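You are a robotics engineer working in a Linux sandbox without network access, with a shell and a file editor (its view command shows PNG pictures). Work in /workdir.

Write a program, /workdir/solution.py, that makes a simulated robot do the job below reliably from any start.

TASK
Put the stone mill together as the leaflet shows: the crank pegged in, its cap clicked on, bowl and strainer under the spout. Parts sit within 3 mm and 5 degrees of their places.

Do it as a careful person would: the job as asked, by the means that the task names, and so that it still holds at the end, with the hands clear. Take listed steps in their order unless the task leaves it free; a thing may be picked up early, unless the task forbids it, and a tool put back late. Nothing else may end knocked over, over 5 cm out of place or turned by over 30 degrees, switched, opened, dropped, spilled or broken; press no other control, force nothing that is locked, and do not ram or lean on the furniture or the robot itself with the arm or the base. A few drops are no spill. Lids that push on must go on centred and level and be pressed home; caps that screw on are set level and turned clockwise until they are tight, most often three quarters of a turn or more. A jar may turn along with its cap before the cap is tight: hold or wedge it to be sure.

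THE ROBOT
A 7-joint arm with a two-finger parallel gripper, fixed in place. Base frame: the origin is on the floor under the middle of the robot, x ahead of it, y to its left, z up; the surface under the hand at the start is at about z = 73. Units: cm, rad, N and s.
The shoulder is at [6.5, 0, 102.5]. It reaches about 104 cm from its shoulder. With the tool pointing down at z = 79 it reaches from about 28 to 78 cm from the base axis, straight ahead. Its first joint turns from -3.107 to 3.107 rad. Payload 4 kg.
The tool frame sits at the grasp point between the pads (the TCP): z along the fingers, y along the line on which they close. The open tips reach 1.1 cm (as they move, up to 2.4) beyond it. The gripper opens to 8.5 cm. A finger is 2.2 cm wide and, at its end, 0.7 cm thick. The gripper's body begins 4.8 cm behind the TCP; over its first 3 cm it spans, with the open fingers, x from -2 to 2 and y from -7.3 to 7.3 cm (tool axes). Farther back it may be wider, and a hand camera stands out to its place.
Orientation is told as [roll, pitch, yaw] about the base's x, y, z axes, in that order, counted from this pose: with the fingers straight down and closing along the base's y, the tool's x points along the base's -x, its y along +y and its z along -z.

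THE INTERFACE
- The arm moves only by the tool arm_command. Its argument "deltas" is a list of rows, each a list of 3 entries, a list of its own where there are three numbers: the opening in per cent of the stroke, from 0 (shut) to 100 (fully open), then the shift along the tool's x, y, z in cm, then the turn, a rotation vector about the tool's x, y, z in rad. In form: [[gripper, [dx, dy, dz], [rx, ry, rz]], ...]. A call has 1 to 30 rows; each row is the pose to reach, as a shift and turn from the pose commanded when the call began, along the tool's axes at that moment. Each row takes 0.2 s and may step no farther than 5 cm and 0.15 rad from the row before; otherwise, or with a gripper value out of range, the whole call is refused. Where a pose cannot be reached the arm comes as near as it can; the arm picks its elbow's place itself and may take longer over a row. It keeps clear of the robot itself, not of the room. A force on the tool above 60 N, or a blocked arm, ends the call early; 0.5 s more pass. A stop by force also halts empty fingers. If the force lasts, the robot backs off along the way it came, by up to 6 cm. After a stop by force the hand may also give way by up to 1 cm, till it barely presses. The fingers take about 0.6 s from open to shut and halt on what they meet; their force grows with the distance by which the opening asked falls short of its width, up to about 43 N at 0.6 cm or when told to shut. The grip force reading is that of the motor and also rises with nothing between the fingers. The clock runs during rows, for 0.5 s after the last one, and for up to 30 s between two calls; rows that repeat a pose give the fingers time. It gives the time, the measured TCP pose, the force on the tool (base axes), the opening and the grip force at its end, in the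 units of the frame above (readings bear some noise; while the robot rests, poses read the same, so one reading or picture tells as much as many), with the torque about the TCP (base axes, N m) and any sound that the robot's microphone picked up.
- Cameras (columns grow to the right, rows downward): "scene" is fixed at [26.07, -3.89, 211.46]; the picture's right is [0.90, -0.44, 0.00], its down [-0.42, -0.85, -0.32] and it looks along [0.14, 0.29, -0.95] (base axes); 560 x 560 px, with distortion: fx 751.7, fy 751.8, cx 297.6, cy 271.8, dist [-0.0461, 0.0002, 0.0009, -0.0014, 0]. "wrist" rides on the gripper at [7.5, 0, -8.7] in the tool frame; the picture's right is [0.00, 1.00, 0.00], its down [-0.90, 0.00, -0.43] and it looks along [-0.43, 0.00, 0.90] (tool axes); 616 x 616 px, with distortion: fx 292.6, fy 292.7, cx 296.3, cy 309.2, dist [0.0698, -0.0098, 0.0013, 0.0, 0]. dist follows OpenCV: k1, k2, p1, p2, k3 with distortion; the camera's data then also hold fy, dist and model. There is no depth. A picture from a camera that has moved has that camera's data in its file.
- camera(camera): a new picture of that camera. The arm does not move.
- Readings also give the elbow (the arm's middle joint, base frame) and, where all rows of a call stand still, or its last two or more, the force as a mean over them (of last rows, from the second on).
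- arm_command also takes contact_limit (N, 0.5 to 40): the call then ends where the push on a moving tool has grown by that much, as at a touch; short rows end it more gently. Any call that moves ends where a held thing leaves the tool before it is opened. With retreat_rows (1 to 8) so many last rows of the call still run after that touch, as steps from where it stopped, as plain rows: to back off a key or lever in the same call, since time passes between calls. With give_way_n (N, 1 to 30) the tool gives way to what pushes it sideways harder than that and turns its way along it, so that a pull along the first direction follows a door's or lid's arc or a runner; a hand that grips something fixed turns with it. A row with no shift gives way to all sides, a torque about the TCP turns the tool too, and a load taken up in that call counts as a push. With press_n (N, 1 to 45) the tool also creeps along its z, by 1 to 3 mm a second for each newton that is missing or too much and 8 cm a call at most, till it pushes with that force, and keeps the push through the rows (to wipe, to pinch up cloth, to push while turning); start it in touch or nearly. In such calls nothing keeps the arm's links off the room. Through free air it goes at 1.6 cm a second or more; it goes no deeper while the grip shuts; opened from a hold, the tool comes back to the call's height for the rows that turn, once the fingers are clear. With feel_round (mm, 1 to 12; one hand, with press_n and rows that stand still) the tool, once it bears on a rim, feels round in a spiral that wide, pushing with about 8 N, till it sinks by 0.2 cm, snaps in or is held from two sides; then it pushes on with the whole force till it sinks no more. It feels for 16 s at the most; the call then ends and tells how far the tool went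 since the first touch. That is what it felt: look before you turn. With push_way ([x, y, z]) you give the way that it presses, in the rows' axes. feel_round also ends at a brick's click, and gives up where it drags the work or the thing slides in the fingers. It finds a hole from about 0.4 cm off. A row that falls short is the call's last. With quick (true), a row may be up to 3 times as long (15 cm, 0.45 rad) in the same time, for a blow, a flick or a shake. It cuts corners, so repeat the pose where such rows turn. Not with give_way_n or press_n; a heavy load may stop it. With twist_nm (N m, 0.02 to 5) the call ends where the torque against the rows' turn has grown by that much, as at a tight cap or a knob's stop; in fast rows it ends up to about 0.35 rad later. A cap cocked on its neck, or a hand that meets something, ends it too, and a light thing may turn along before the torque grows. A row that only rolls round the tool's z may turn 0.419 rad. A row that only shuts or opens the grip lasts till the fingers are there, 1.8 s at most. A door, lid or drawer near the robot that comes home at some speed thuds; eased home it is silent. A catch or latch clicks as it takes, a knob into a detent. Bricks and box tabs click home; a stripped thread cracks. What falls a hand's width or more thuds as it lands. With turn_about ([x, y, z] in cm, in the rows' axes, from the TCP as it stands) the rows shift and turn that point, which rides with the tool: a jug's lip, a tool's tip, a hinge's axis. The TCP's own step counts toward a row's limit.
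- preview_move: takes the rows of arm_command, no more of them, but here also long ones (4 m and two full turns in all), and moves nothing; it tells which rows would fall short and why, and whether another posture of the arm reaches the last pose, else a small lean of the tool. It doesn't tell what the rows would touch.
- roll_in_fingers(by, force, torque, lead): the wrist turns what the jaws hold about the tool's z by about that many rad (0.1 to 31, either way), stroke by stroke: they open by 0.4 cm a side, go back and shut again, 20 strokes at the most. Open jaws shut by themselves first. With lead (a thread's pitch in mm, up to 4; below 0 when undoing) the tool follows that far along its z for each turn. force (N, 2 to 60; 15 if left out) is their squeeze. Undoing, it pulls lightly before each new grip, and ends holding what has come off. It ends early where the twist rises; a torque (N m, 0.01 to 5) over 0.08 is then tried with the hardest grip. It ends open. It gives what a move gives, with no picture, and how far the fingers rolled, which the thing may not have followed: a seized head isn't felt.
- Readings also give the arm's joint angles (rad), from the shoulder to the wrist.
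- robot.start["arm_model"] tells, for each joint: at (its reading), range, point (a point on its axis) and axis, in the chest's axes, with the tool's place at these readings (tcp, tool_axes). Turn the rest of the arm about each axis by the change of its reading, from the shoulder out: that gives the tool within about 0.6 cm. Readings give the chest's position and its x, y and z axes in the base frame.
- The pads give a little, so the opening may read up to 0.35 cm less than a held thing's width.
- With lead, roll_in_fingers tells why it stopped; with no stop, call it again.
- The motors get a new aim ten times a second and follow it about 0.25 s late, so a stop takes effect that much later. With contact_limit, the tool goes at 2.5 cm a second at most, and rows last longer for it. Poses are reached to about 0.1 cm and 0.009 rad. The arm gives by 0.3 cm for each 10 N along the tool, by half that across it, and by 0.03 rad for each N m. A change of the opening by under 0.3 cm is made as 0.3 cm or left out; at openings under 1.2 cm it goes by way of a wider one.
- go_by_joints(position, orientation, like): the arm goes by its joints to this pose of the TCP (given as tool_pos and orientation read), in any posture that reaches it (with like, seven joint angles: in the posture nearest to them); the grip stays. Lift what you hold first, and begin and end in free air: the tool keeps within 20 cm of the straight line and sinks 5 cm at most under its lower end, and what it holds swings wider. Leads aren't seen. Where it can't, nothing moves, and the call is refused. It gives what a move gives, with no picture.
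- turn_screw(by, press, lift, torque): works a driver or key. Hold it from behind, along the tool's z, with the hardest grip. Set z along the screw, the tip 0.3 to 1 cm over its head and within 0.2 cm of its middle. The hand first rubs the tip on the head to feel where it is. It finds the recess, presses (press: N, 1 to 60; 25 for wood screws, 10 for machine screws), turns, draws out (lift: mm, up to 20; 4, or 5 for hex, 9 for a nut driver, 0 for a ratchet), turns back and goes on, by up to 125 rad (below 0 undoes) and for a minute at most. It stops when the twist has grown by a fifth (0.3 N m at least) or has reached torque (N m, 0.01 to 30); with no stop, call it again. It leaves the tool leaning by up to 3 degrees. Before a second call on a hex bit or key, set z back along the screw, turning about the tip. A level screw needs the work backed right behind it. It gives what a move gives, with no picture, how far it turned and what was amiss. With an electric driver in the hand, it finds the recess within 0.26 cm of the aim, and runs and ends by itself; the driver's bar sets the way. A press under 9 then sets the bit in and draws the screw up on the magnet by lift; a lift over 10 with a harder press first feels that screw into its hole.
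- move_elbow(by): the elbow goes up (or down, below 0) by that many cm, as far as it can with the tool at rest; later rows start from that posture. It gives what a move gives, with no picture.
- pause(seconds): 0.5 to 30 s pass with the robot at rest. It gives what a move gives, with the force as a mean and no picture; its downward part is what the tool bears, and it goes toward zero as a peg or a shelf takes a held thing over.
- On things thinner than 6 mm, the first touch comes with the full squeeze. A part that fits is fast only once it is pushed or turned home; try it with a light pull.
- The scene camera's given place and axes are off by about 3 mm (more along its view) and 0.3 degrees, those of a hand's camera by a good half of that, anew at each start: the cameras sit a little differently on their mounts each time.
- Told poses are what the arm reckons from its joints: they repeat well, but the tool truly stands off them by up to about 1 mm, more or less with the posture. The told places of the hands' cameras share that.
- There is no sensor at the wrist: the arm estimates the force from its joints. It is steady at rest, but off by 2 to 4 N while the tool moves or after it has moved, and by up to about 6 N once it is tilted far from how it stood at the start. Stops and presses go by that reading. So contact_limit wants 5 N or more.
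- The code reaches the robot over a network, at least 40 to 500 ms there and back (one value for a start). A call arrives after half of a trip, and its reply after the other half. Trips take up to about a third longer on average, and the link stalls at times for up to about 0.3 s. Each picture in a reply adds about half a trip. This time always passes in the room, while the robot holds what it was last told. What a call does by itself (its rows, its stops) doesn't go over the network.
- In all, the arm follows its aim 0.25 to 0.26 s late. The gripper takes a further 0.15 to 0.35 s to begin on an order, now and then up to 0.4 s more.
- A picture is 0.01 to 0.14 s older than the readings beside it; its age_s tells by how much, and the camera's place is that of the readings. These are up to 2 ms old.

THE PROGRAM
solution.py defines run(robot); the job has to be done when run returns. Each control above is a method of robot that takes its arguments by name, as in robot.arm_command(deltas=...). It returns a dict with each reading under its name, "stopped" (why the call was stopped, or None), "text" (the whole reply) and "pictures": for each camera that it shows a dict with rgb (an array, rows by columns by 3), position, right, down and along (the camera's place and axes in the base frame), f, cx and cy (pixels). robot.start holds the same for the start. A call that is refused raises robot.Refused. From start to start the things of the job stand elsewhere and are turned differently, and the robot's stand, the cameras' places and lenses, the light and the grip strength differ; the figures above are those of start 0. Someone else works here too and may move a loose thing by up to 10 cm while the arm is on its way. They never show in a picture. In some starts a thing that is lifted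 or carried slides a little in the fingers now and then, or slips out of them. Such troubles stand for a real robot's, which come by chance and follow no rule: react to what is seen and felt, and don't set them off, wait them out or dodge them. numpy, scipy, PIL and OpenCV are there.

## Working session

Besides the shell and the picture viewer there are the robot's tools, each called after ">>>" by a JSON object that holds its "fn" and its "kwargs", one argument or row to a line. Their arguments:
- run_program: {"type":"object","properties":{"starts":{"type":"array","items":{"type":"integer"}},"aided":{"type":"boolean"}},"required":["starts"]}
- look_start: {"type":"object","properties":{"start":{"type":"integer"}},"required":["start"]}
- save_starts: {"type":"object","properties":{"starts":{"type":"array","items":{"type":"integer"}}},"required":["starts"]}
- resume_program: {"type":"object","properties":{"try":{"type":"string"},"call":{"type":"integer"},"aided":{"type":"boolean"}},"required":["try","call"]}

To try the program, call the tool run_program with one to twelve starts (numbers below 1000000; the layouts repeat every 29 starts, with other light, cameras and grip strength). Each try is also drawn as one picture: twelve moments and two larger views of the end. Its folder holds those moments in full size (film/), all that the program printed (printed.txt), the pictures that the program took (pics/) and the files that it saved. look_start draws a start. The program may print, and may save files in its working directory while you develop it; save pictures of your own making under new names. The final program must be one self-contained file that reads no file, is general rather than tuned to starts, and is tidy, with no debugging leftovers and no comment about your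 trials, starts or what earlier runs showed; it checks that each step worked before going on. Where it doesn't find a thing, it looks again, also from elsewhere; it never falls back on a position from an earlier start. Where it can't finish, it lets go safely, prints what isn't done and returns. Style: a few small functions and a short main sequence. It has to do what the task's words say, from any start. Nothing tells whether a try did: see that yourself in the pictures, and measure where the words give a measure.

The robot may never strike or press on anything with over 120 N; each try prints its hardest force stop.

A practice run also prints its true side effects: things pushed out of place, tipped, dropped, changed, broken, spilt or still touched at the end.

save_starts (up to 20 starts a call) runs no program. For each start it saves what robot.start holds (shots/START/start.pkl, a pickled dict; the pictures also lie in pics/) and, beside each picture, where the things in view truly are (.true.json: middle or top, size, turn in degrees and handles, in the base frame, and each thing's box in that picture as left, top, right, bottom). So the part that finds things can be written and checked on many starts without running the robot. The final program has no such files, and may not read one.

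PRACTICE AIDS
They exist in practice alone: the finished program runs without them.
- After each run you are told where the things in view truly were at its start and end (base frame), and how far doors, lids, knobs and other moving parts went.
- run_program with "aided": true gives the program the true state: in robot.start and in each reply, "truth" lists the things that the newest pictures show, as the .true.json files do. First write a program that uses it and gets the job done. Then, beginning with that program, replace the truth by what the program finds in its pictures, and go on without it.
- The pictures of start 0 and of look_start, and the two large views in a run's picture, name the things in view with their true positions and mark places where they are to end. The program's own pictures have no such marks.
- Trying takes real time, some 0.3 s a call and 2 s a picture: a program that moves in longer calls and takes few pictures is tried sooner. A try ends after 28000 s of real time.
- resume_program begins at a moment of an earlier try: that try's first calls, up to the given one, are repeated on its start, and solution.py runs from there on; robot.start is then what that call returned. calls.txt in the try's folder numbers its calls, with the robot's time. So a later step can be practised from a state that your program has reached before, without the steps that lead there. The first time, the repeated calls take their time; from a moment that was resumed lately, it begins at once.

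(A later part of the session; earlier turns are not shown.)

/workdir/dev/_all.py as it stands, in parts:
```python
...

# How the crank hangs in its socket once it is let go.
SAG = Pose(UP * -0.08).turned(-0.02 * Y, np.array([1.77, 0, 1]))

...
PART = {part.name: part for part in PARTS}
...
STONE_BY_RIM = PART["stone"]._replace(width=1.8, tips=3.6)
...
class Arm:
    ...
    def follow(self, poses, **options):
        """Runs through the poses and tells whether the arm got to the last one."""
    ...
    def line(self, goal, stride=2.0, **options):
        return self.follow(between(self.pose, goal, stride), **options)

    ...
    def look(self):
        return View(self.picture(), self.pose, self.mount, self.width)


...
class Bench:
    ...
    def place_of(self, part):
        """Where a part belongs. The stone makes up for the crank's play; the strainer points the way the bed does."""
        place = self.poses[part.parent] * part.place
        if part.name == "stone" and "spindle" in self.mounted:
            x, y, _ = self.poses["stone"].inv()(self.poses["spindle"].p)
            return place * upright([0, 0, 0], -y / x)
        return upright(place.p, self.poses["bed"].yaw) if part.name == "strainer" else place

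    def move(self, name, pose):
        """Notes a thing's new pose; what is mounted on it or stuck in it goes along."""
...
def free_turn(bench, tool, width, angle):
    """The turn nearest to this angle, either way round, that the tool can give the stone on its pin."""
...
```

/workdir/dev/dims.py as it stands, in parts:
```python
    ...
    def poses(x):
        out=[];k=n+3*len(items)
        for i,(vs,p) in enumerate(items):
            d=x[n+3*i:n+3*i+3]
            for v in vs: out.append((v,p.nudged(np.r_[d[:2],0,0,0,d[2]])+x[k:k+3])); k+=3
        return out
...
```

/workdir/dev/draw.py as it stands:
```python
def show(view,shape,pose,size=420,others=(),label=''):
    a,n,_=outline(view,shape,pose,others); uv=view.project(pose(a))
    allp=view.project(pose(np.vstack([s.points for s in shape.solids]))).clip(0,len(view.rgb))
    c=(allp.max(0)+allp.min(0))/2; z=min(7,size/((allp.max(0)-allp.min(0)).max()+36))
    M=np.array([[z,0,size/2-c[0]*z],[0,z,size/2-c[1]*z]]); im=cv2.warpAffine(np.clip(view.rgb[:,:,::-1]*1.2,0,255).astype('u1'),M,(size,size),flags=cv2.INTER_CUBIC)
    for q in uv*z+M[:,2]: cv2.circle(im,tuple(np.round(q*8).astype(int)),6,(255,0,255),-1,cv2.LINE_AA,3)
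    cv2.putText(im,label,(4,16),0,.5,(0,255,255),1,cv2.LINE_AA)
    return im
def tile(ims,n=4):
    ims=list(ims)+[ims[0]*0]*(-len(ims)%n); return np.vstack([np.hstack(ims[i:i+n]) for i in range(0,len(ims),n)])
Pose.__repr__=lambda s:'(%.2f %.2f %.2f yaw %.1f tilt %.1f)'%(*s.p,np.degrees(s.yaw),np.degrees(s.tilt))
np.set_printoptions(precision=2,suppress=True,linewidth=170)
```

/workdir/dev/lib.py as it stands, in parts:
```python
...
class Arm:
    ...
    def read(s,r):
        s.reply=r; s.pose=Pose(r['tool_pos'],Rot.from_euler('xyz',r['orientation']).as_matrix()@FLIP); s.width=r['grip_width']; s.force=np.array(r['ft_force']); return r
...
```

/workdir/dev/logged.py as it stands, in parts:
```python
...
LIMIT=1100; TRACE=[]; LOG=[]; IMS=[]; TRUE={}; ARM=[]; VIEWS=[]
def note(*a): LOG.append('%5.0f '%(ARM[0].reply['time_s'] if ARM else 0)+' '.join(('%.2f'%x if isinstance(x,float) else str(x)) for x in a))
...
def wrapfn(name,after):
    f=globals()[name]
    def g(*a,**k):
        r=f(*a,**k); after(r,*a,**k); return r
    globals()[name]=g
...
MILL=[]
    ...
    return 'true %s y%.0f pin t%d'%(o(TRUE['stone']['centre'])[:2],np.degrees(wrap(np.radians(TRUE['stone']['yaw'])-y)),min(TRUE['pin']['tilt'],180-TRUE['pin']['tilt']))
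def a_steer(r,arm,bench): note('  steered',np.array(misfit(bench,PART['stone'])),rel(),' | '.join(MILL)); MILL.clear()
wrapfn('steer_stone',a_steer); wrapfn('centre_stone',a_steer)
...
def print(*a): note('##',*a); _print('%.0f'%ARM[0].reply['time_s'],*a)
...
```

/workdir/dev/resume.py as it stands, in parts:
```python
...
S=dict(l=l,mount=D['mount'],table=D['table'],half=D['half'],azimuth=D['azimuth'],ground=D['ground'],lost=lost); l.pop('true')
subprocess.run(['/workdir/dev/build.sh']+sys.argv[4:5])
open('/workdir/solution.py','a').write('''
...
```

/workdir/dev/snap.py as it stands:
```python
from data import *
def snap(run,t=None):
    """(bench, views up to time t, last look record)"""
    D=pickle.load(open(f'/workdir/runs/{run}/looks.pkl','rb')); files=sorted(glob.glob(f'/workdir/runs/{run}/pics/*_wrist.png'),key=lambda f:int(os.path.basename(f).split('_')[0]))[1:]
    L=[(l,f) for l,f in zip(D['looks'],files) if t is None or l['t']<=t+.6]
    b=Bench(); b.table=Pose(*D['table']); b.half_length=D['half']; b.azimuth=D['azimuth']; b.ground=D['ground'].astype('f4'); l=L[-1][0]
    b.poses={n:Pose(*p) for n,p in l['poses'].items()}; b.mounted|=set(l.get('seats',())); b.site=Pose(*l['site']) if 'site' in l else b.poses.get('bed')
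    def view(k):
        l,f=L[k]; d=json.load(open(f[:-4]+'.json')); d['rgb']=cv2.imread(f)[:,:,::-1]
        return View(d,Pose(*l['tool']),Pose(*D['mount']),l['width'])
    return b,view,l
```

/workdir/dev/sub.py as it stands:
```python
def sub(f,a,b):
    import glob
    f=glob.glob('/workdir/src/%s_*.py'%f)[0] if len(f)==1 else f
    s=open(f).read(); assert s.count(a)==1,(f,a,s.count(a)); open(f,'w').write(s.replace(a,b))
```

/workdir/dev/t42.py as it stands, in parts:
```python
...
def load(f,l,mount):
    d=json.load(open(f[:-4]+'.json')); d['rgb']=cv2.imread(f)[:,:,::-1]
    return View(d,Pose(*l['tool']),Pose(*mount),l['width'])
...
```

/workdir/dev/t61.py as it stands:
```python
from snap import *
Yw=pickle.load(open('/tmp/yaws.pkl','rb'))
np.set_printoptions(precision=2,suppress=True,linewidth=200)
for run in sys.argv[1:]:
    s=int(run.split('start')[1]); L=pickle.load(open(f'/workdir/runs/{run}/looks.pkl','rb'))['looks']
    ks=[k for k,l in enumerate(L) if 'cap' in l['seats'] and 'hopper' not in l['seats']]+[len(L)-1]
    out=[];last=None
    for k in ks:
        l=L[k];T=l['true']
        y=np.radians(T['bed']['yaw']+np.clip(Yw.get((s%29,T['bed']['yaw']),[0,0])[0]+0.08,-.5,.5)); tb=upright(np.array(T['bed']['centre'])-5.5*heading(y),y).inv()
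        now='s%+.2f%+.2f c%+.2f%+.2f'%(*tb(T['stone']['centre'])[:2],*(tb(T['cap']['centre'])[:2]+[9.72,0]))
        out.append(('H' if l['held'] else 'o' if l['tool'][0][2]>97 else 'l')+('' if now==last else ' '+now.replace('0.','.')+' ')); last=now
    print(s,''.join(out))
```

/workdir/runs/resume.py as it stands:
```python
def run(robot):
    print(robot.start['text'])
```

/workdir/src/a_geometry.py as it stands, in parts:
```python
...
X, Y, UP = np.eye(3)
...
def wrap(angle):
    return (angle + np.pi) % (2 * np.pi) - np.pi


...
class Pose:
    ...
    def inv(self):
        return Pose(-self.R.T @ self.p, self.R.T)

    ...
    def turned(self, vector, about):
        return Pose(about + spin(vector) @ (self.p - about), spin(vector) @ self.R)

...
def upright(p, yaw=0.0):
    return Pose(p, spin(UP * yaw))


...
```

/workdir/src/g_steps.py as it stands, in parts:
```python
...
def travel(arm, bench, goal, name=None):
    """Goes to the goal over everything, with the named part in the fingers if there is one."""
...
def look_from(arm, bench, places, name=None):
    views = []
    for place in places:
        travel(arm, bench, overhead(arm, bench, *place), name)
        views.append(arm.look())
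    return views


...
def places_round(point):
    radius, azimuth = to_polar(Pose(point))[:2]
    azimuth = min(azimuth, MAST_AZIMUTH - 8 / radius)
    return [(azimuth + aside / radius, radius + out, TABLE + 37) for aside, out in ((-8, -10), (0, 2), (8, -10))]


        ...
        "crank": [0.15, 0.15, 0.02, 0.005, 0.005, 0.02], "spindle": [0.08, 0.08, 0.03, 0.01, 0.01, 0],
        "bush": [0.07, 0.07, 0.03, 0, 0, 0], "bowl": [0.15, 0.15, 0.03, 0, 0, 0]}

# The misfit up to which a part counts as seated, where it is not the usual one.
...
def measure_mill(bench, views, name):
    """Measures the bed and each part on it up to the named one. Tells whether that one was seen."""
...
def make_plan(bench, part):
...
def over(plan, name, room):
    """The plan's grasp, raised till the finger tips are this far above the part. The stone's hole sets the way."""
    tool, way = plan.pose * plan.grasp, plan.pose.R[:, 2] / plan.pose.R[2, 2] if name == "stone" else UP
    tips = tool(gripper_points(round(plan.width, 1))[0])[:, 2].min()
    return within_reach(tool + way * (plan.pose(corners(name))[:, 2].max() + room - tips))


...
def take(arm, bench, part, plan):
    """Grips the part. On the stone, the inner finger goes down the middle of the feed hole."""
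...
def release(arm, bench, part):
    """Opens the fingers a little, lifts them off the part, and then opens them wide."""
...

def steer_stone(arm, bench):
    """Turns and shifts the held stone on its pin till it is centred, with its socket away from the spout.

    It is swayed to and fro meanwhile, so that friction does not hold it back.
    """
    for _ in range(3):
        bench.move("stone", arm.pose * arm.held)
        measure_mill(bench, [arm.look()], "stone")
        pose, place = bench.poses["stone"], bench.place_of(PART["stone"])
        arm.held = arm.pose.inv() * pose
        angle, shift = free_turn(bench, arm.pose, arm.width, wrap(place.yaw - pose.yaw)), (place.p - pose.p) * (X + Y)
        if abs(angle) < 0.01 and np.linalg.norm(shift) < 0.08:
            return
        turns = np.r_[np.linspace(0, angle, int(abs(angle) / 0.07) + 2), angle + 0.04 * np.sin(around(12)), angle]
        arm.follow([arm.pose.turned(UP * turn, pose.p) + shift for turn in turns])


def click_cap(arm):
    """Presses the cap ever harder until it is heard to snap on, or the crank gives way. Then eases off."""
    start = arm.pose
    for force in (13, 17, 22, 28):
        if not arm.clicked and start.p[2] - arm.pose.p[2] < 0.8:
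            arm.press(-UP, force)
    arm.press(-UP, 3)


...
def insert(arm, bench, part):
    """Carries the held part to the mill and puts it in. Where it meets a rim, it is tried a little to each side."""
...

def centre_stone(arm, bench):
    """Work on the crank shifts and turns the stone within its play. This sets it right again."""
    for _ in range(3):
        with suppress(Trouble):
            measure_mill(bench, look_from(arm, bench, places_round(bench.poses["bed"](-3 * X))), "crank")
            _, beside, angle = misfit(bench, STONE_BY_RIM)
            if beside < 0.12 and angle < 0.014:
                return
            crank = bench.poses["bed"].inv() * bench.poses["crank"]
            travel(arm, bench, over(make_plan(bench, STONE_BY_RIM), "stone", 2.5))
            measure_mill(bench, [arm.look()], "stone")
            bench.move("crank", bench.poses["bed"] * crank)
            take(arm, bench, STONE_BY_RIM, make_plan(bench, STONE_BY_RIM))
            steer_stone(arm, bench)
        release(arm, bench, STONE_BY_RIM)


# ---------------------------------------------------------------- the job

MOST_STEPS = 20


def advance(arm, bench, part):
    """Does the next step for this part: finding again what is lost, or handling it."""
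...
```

```bash
cd /workdir && cp -r src /tmp/src_048 && cat dev/sub.py dev/resume.py && cat > /tmp/p.py <<'E'
import sys; sys.path.insert(0,'/workdir/dev')
from sub import sub
sub('b','''# How the crank hangs in its socket once it is let go.
''','''CRANK_REACH = 9.7  # From the stone's axis to the spindle's, were there no play.

# How the crank hangs in its socket once it is let go.
''')
sub('e','''        if part.name == "stone" and "spindle" in self.mounted:
            x, y, _ = self.poses["stone"].inv()(self.poses["spindle"].p)
            return place * upright([0, 0, 0], -y / x)
''','''        if part.name == "stone" and "cap" in self.mounted:
            x, y, _ = self.poses["stone"].inv()(self.poses["cap"].p)
            return place * upright(-0.4 * (x + CRANK_REACH) * X, -y / x)
''')
sub('g','''        "bush": [0.07, 0.07, 0.03, 0, 0, 0], "bowl": [0.15, 0.15, 0.03, 0, 0, 0]}
''','''        "cap": [0.15, 0.15, 0.05, 0.01, 0.01, 0], "bush": [0.07, 0.07, 0.03, 0, 0, 0],
        "bowl": [0.15, 0.15, 0.03, 0, 0, 0]}
''')
s=open('/workdir/src/g_steps.py').read()
a=s.index('def steer_stone'); b=s.index('def click_cap')
s=s[:a]+'''def stone_error(bench):
    """The shift along the bed's x and y, and the turn, that would bring the stone into its place."""
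    pose, place = bench.poses["stone"], bench.place_of(PART["stone"])
    return np.r_[((place.p - pose.p) @ place.R)[:2], wrap(place.yaw - pose.yaw)]


def steer_stone(arm, bench, trim=0):
    """Shifts and turns the held stone on its pin into its place, and on by the trim.

    It is swayed to and fro meanwhile, ever less, so that friction does not hold it back.
    """
    sway = np.linspace(0.04, 0, 17) * np.sin(np.linspace(0, 4 * np.pi, 17))
    for number in range(4):
        bench.move("stone", arm.pose * arm.held)
        measure_mill(bench, [arm.look()], "stone")
        pose, (x, y, angle) = bench.poses["stone"], stone_error(bench) + trim
        arm.held = arm.pose.inv() * pose
        angle, shift = free_turn(bench, arm.pose, arm.width, angle), bench.poses["bed"].R @ [x, y, 0]
        if number and abs(angle) < 0.007 and np.hypot(x, y) < 0.07:
            return
        turns = np.r_[np.linspace(0, angle, int(abs(angle) / 0.07) + 2), angle + sway]
        arm.follow([arm.pose.turned(UP * turn, pose.p) + shift for turn in turns])


'''+s[b:]
a=s.index('def centre_stone'); b=s.index('# ---------------------------------------------------------------- the job')
s=s[:a]+'''def centre_stone(arm, bench):
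    """Work on the crank shifts and turns the stone within its play. This brings stone and cap back into line.

    The stone yields a little as it is let go. The trim allows for that, and for what each try leaves over.
    """
    trim = 0.06 * X
    for number, limit in enumerate((0.15, 0.17, 0.19, 0.22, 0.25)):
        with suppress(Trouble):
            measure_mill(bench, look_from(arm, bench, places_round(bench.poses["bed"](-3 * X))), "cap")
            stone, crank, cap = (bench.poses["bed"].inv() * bench.poses[name] for name in ("stone", "crank", "cap"))
            if max(np.linalg.norm(off[:2]) for off in (stone.p, cap.p + CRANK_REACH * X)) < limit:
                return
            if number:
                trim = trim + 0.6 * stone_error(bench).clip([-0.15, -0.15, -0.03], [0.15, 0.15, 0.03])
            travel(arm, bench, over(make_plan(bench, STONE_BY_RIM), "stone", 2.5))
            measure_mill(bench, [arm.look()], "stone")
            bench.move("crank", bench.poses["bed"] * crank)
            take(arm, bench, STONE_BY_RIM, make_plan(bench, STONE_BY_RIM))
            steer_stone(arm, bench, trim)
        release(arm, bench, STONE_BY_RIM)


'''+s[b:]
open('/workdir/src/g_steps.py','w').write(s)
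E
python /tmp/p.py && sed -i 's/^def a_steer(r,arm,bench): /def a_steer(r,arm,bench,*a): /' dev/logged.py && grep -n "def a_steer" dev/logged.py; grep -n "clicked" runs/046_start159/log.txt runs/044_start130/log.txt runs/044_start132/log.txt; sed -n 1,200p src/a_geometry.py | grep -n "def upright" -A4
```

```text
def sub(f,a,b):
    import glob
    f=glob.glob('/workdir/src/%s_*.py'%f)[0] if len(f)==1 else f
    s=open(f).read(); assert s.count(a)==1,(f,a,s.count(a)); open(f,'w').write(s.replace(a,b))
"""resume.py RUN T [lost,names] [extra code]: build solution.py that restores the bench of the look at time T; prints the call to resume from."""
import sys,pickle,base64,zlib,subprocess
run,T=sys.argv[1],float(sys.argv[2]); lost=sys.argv[3].split(',') if len(sys.argv)>3 and sys.argv[3] else []
D=pickle.load(open(f'/workdir/runs/{run}/looks.pkl','rb')); k=max(i for i,l in enumerate(D['looks']) if l['t']<=T+.6); l=D['looks'][k]
calls=[c.split() for c in open(f'/workdir/runs/{run}/calls.txt')]; cams=[c for c in calls if 'camera' in c]
cam=min(cams,key=lambda c:abs(float(c[1])-l['t']-.2))
S=dict(l=l,mount=D['mount'],table=D['table'],half=D['half'],azimuth=D['azimuth'],ground=D['ground'],lost=lost); l.pop('true')
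subprocess.run(['/workdir/dev/build.sh']+sys.argv[4:5])
open('/workdir/solution.py','a').write('''
import base64,zlib
S=_pickle.loads(zlib.decompress(base64.b64decode(%r)))
def survey(arm,b):
    l=S['l']; arm.mount=Pose(*S['mount']); b.table=Pose(*S['table']); b.half_length=S['half']; b.azimuth=S['azimuth']; b.ground=S['ground'].astype('f4')
    b.poses={n:Pose(*p) for n,p in l['poses'].items()}; b.mounted|=set(l['seats']); b.site=Pose(*l['site']); b.lost=set(S['lost'])
_run2=run
class Again(Spy): pass
def run(robot):
    r=Spy(robot); r.start={**robot.pause(seconds=.5),'pictures':robot.camera(camera='wrist')['pictures']}; _run2(r)
'''%base64.b64encode(zlib.compress(pickle.dumps(S))))
print(run,cam,'held' if l['held'] else '',l['t'])
89:def a_steer(r,arm,bench,*a): note('  steered',np.array(misfit(bench,PART['stone'])),rel(),' | '.join(MILL)); MILL.clear()
runs/046_start159/log.txt:87:  443   clicked True
runs/044_start130/log.txt:86:  410   clicked True
runs/044_start132/log.txt:95:  398   clicked True
85:def upright(p, yaw=0.0):
86-    return Pose(p, spin(UP * yaw))
87-
88-
89-def hand(p, yaw, lean=0.0):
```

```bash
cd /workdir && cat dev/build.sh; python - <<'E'
import pickle
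for run in ('046_start159','044_start130','044_start132','046_start150'):
    L=pickle.load(open(f'/workdir/runs/{run}/looks.pkl','rb'))['looks']
    print(run,[l['t'] for l in L if 'cap' in l['seats']][:1])
E
cat > /tmp/extra.py <<'E'
def assemble(arm,bench):
    centre_stone(arm,bench); look_from(arm,bench,places_round(bench.poses["bed"](-3*X))[1:2])
E
```

```text
#!/bin/bash
cd /workdir; cat src/*.py dev/draw.py dev/logged.py > solution.py
if [ -n "$1" ]; then cat dev/inject.py >> solution.py; echo "$1" >> solution.py; fi
python3 -m py_compile solution.py
046_start159 [453.8]
044_start130 [420.0]
044_start132 [407.7]
046_start150 [582.5]
```

```bash
cd /workdir && cat >> dev/logged.py <<'E'
_serr=stone_error
def stone_error(bench):
    r=_serr(bench); o=bench.poses['bed'].inv()
    note('      stone_error %.3f %.3f %.4f'%tuple(r),'stone',o(bench.poses['stone'].p)[:2],'cap',o(bench.poses['cap'].p)[:2]+[CRANK_REACH,0] if 'cap' in bench.mounted else ''); return r
def a_mill2(r,bench,views,n):
    if n=='cap': o=bench.poses['bed'].inv(); note('  CENTRE stone',o(bench.poses['stone'].p)[:2],'cap',o(bench.poses['cap'].p)[:2]+[CRANK_REACH,0],r,' | '.join(MILL)); MILL.clear()
wrapfn('measure_mill',a_mill2)
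E
cat > dev/rs.sh <<'E'
#!/bin/bash
cd /workdir; python dev/resume.py $1 $2 "" "DROP={}; LIMIT=1900
def assemble(arm,bench):
    centre_stone(arm,bench); look_from(arm,bench,places_round(bench.poses['bed'](-3*X))[1:2])"
E
chmod +x dev/rs.sh; dev/rs.sh 046_start159 453.8
```

```text
046_start159 ['215', '454.1', 's', 'camera']  453.8
```

>>> {"fn": "resume_program", "kwargs": {
  "try": "046_start159",
  "call": 215,
  "aided": true
}}

```text
start 159: the program ran to its end; ended at 572 s after 55 calls; force stops 0; side effects: none; picture: runs/049_start159/film.png
truly, at the start (base frame, cm): mill bed middle [49.1, 37.8, 78.9], turned -43.0 degrees; bronze bush middle [42.2, 22.3, 74.1], turned 178.0 degrees; pivot pin middle [26.6, 35.7, 75.6], turned -42.0 degrees; upper millstone middle [31.5, 56.1, 75.7], turned -121.0 degrees; crank arm middle [41.2, 12.2, 74.0], turned -100.0 degrees; locking peg middle [25.1, 27.8, 75.1], turned 166.0 degrees; crank spindle middle [32.8, 30.1, 77.7], turned -42.0 degrees; crank grip middle [44.6, 0.8, 75.5], turned 46.0 degrees; bean hopper middle [22.1, 21.1, 75.3], turned -148.0 degrees; soy milk bowl middle [71.0, 5.6, 75.1], turned -52.0 degrees; strainer middle [55.7, -0.6, 74.4], turned 58.0 degrees; spindle cap middle [18.3, 33.6, 73.7], turned -137.0 degrees; peg block middle [31.8, 31.0, 74.2], turned -42.0 degrees; red cake box lid flap middle [17.0, 47.1, 73.1], turned to 0.0 degrees (shut 90.0, open 0.0); red cake box lid middle [10.2, 53.9, 73.1], turned to 0.0 degrees (shut 90.0, open 0.0); red cake box right lid wing middle [3.9, 47.3, 73.1], turned to 0.0 degrees (shut 90.0, open 0.0)
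truly, at the end (base frame, cm): mill bed middle [49.1, 37.8, 78.9], turned -43.0 degrees; upper millstone middle [45.2, 41.4, 87.5], turned -43.0 degrees; crank arm middle [40.3, 46.0, 87.9], turned -43.0 degrees; locking peg middle [42.7, 43.8, 89.4], turned 164.0 degrees; crank grip middle [38.1, 48.1, 91.8], turned 78.0 degrees; bean hopper middle [22.1, 21.1, 75.3], turned -148.0 degrees; soy milk bowl middle [71.0, 5.6, 75.1], turned -52.0 degrees; strainer middle [55.7, -0.6, 74.4], turned 58.0 degrees; spindle cap middle [38.0, 48.2, 95.2], turned -144.0 degrees; peg block middle [31.8, 31.0, 74.2], turned -42.0 degrees; red cake box lid flap middle [17.0, 47.1, 73.1], turned to 0.0 degrees (shut 90.0, open 0.0); mill leaflet middle [77.0, 43.8, 86.3], turned -38.0 degrees; red cake box left lid wing middle [16.8, 60.1, 73.1], turned to 0.0 degrees (shut 90.0, open 0.0); yellow mooncake middle [22.6, 69.7, 74.9], turned 6.0 degrees; red cake box lid middle [10.2, 53.9, 73.1], turned to 0.0 degrees (shut 90.0, open 0.0)
truly, parts that move: red cake box lid flap turns from 90 (shut) to 0 (open) degrees: 0 at the start, 0 to 0 on the way, 0 at the end; red cake box lid turns from 90 (shut) to 0 (open) degrees: 0 at the start, 0 to 0 on the way, 0 at the end; red cake box right lid wing turns from 90 (shut) to 0 (open) degrees: 0 at the start, 0 to 0 on the way, 0 at the end; red cake box left lid wing turns from 90 (shut) to 0 (open) degrees: 0 at the start, 0 to 0 on the way, 0 at the end
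571 The mill is put together.
```

```bash
cd /workdir && cut -c1-170 runs/049_start159/log.txt; python dev/t61.py 049_start159; dev/rs.sh 044_start132 407.7
```

```text
  465   CENTRE stone [0.23 0.  ] cap [0.05 0.1 ] True bed s0.91 err [-0.02  0.03 -0.07] tilt 0 yaw 0 | stone s0.87 err [ 0.02 -0.02 -0.05] tilt 0 yaw -0 | crank s1.00 err
  465 plan stone 0.01 lean 0 w 1.80 target None shift None q [ 0.67  0.12 -0.37  2.04  0.1   0.55 -0.1 ]
  472 plan stone 0.01 lean 0 w 1.80 target None shift None q [ 0.62  0.71 -0.24  1.15  0.16  1.3  -0.01]
  482   took stone w 1.80 short 0.04
  482       stone_error 0.127 0.103 0.0149 stone [-0.06 -0.11] cap [-0.25  0.07]
  488       stone_error -0.182 0.040 0.0016 stone [ 0.25 -0.03] cap [0.05 0.01]
  494       stone_error -0.148 -0.111 0.0082 stone [0.21 0.12] cap [0.01 0.22]
  500       stone_error -0.074 0.030 -0.0071 stone [ 0.14 -0.03] cap [-0.06 -0.07]
  506   steered [-0.    0.08  0.01] true [0.12 0.05] y1 pin t1 bed s0.88 err [-0.    0.04 -0.05] tilt 0 yaw 0 | stone s0.81 err [ 0.01 -0.05 -0.03] tilt 0 yaw 0 | bed s0.
  520   CENTRE stone [0.   0.04] cap [-0.17  0.15] True bed s0.89 err [-0.02  0.04 -0.06] tilt 0 yaw 0 | stone s0.84 err [-0.03 -0.04 -0.04] tilt 0 yaw -0 | crank s0.98 e
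  520       stone_error 0.049 -0.041 0.0088 stone [0.   0.04] cap [-0.17  0.15]
  520 plan stone 0.01 lean 0 w 1.80 target None shift None q [ 0.64  0.12 -0.39  2.03  0.09  0.56 -0.08]
  528 plan stone 0.01 lean 0 w 1.80 target None shift None q [ 0.62  0.71 -0.25  1.15  0.17  1.3  -0.02]
  537   took stone w 1.80 short 0.05
  537       stone_error 0.218 -0.013 0.0038 stone [-0.15  0.01] cap [-0.35  0.07]
  543       stone_error -0.182 0.029 -0.0065 stone [ 0.25 -0.02] cap [ 0.05 -0.06]
  549       stone_error -0.127 0.025 -0.0008 stone [ 0.2  -0.02] cap [-0.01 -0.01]
  549   steered [-0.    0.13  0.  ] true [ 0.19 -0.03] y1 pin t2 bed s0.86 err [ 0.01  0.07 -0.05] tilt 0 yaw 0 | stone s0.73 err [ 0.   -0.03 -0.03] tilt 0 yaw 0 | bed s
  565   CENTRE stone [0.18 0.  ] cap [0.01 0.17] True bed s0.87 err [-0.02  0.04 -0.07] tilt 0 yaw 0 | stone s0.84 err [-0.02  0.01 -0.05] tilt 0 yaw 1 | crank s0.98 err 
  565   steered [-0.    0.13  0.02] true [ 0.19 -0.03] y0 pin t2 
  571 ## The mill is put together.
  571 cpu 17.37
159 o s+.19+.00 c+.08+.05 oolH s-.09+.01 c-.13+.13 H s+.27+.07 c+.15+.12 H s+.20+.14 c+.02+.26 H s+.12+.08 c+.00-.02 o s-.02+.08 c-.13+.13 oolH s-.16+.09 c-.27+.13 H s+.27+.07 c+.15+.12 H s+.19+.00 c+.01+.12 ooooo
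044_start132 ['221', '407.8', 's', 'camera']  407.7
```

```bash
cd /workdir && cat > /tmp/p.py <<'E'
import sys; sys.path.insert(0,'/workdir/dev')
from sub import sub
sub('g','''    It is swayed to and fro meanwhile, ever less, so that friction does not hold it back.
''','''    It is swayed to and fro meanwhile, ever less, so that friction does not hold it back. The first round does
    not shift it, as the arm is then still strained.
''')
sub('g','''        angle, shift = free_turn(bench, arm.pose, arm.width, angle), bench.poses["bed"].R @ [x, y, 0]
''','''        angle, shift = free_turn(bench, arm.pose, arm.width, angle), bench.poses["bed"].R @ [x, y, 0] * (number > 0)
''')
E
python /tmp/p.py; dev/rs.sh 044_start132 407.7
```

```text
044_start132 ['221', '407.8', 's', 'camera']  407.7
```

>>> {"fn": "resume_program", "kwargs": {
  "try": "044_start132",
  "call": 221,
  "aided": true
}}

```text
start 132: the program ran to its end; ended at 542 s after 71 calls; force stops 0; side effects: none; picture: runs/050_start132/film.png
truly, at the start (base frame, cm): mill bed middle [45.4, 36.8, 78.9], turned -35.0 degrees; bronze bush middle [35.1, 18.9, 74.1], turned -44.0 degrees; pivot pin middle [12.3, 44.6, 75.6], turned -48.0 degrees; upper millstone middle [28.2, 55.0, 75.7], turned 36.0 degrees; crank arm middle [28.3, 27.7, 74.0], turned -158.0 degrees; locking peg middle [27.2, 66.1, 75.1], turned 35.0 degrees; crank spindle middle [17.9, 38.4, 77.7], turned -48.0 degrees; crank grip middle [29.4, 18.4, 75.5], turned -88.0 degrees; bean hopper middle [16.8, 46.8, 75.3], turned 43.0 degrees; soy milk bowl middle [57.9, 9.3, 75.1], turned -30.0 degrees; strainer middle [48.4, 0.3, 74.4], turned -48.0 degrees; spindle cap middle [41.9, 18.1, 73.7], turned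 -55.0 degrees; peg block middle [17.0, 39.4, 74.2], turned -48.0 degrees; red cake box lid flap middle [9.9, 54.2, 73.1], turned to 0.0 degrees (shut 90.0, open 0.0)
truly, at the end (base frame, cm): mill bed middle [45.4, 36.8, 78.9], turned -35.0 degrees; upper millstone middle [41.0, 40.0, 87.5], turned -34.0 degrees; crank arm middle [35.5, 43.8, 87.9], turned -36.0 degrees; locking peg middle [38.1, 41.9, 89.4], turned 22.0 degrees; crank grip middle [33.0, 45.6, 91.8], turned -60.0 degrees; bean hopper middle [16.8, 46.8, 75.3], turned 43.0 degrees; soy milk bowl middle [57.9, 9.3, 75.1], turned -30.0 degrees; strainer middle [48.4, 0.3, 74.4], turned -48.0 degrees; spindle cap middle [32.9, 45.6, 95.2], turned -24.0 degrees; peg block middle [17.0, 39.4, 74.2], turned -48.0 degrees; mill leaflet middle [69.8, 50.0, 86.3], turned -42.0 degrees; red cake box lid flap middle [9.9, 54.2, 73.1], turned to 0.0 degrees (shut 90.0, open 0.0)
truly, parts that move: red cake box lid flap turns from 90 (shut) to 0 (open) degrees: 0 at the start, 0 to 0 on the way, 0 at the end; red cake box left lid wing turns from 90 (shut) to 0 (open) degrees: 0 at the start, 0 to 0 on the way, 0 at the end; red cake box lid turns from 90 (shut) to 0 (open) degrees: 0 at the start, 0 to 0 on the way, 0 at the end; red cake box right lid wing turns from 90 (shut) to 0 (open) degrees: 0 at the start, 0 to 0 on the way, 0 at the end
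541 The mill is put together.
```

```bash
cd /workdir && grep -v "plan\|took" runs/050_start132/log.txt | cut -c1-100; python dev/t61.py 050_start132; dev/rs.sh 044_start130 420
```

```text
  417   CENTRE stone [ 0.21 -0.01] cap [-0.01  0.24] True bed s0.85 err [0.04 0.05 0.01] tilt 0 yaw 
  432       stone_error 0.006 0.024 -0.0004 stone [ 0.07 -0.02] cap [-0.15 -0.  ]
  438       stone_error -0.066 -0.012 -0.0027 stone [0.14 0.01] cap [-0.08  0.01]
  438   steered [-0.    0.07  0.  ] true [0.2  0.07] y0 pin t3 bed s0.91 err [0.05 0.05 0.01] tilt 0
  452   CENTRE stone [ 0.14 -0.01] cap [-0.06  0.33] True bed s0.89 err [0.04 0.06 0.01] tilt 0 yaw 
  452       stone_error -0.070 0.007 0.0315 stone [ 0.14 -0.01] cap [-0.06  0.33]
  468       stone_error 0.008 0.022 0.0081 stone [ 0.07 -0.02] cap [-0.15  0.08]
  474       stone_error -0.045 0.073 -0.0248 stone [ 0.12 -0.07] cap [-0.09 -0.29]
  479       stone_error -0.010 -0.033 -0.0133 stone [0.08 0.03] cap [-0.13 -0.07]
  479   steered [-0.    0.03  0.01] true [0.14 0.15] y1 pin t3 bed s0.91 err [0.07 0.05 0.01] tilt 0
  494   CENTRE stone [0.04 0.03] cap [-0.16  0.23] True bed s0.87 err [0.06 0.05 0.02] tilt 0 yaw -0
  494       stone_error 0.030 -0.027 0.0182 stone [0.04 0.03] cap [-0.16  0.23]
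  510       stone_error 0.113 -0.009 -0.0154 stone [-0.04  0.01] cap [-0.25 -0.12]
  516       stone_error 0.035 -0.020 -0.0334 stone [0.04 0.02] cap [-0.17 -0.29]
  521       stone_error -0.044 -0.030 -0.0280 stone [0.12 0.03] cap [-0.1  -0.22]
  521   steered [-0.    0.05  0.03] true [0.2  0.07] y1 pin t4 bed s0.90 err [0.07 0.06 0.01] tilt 0
  536   CENTRE stone [0.08 0.04] cap [-0.1   0.08] True bed s0.87 err [0.04 0.04 0.02] tilt 0 yaw -0
  536   steered [-0.    0.05  0.  ] true [0.06 0.1 ] y1 pin t1 
  541 ## The mill is put together.
  541 cpu 27.32
132 o s+.26-.00 c+.04+.25 oolH s+.12+.02 c-.10+.28 H s+.20+.08 c-.02+.33 o s+.12+.02 c-.02+.33 oolHH s+.12+.02 c+.02+.11 H s+.14+.16 c-.10+.28 o s+.06+.10 c-.10+.28 oolH s-.02+.05 c-.12+.14 H s+.06+.10 c-.07+.06 H s+.20+.08 c+.02+.11 o s+.06+.10 c-.07+.06 oooo
044_start130 ['211', '420.2', 's', 'camera']  420.0
```

```bash
cd /workdir && dev/build.sh; echo "LIMIT=1900" >> solution.py
```

```text
(no output)
```

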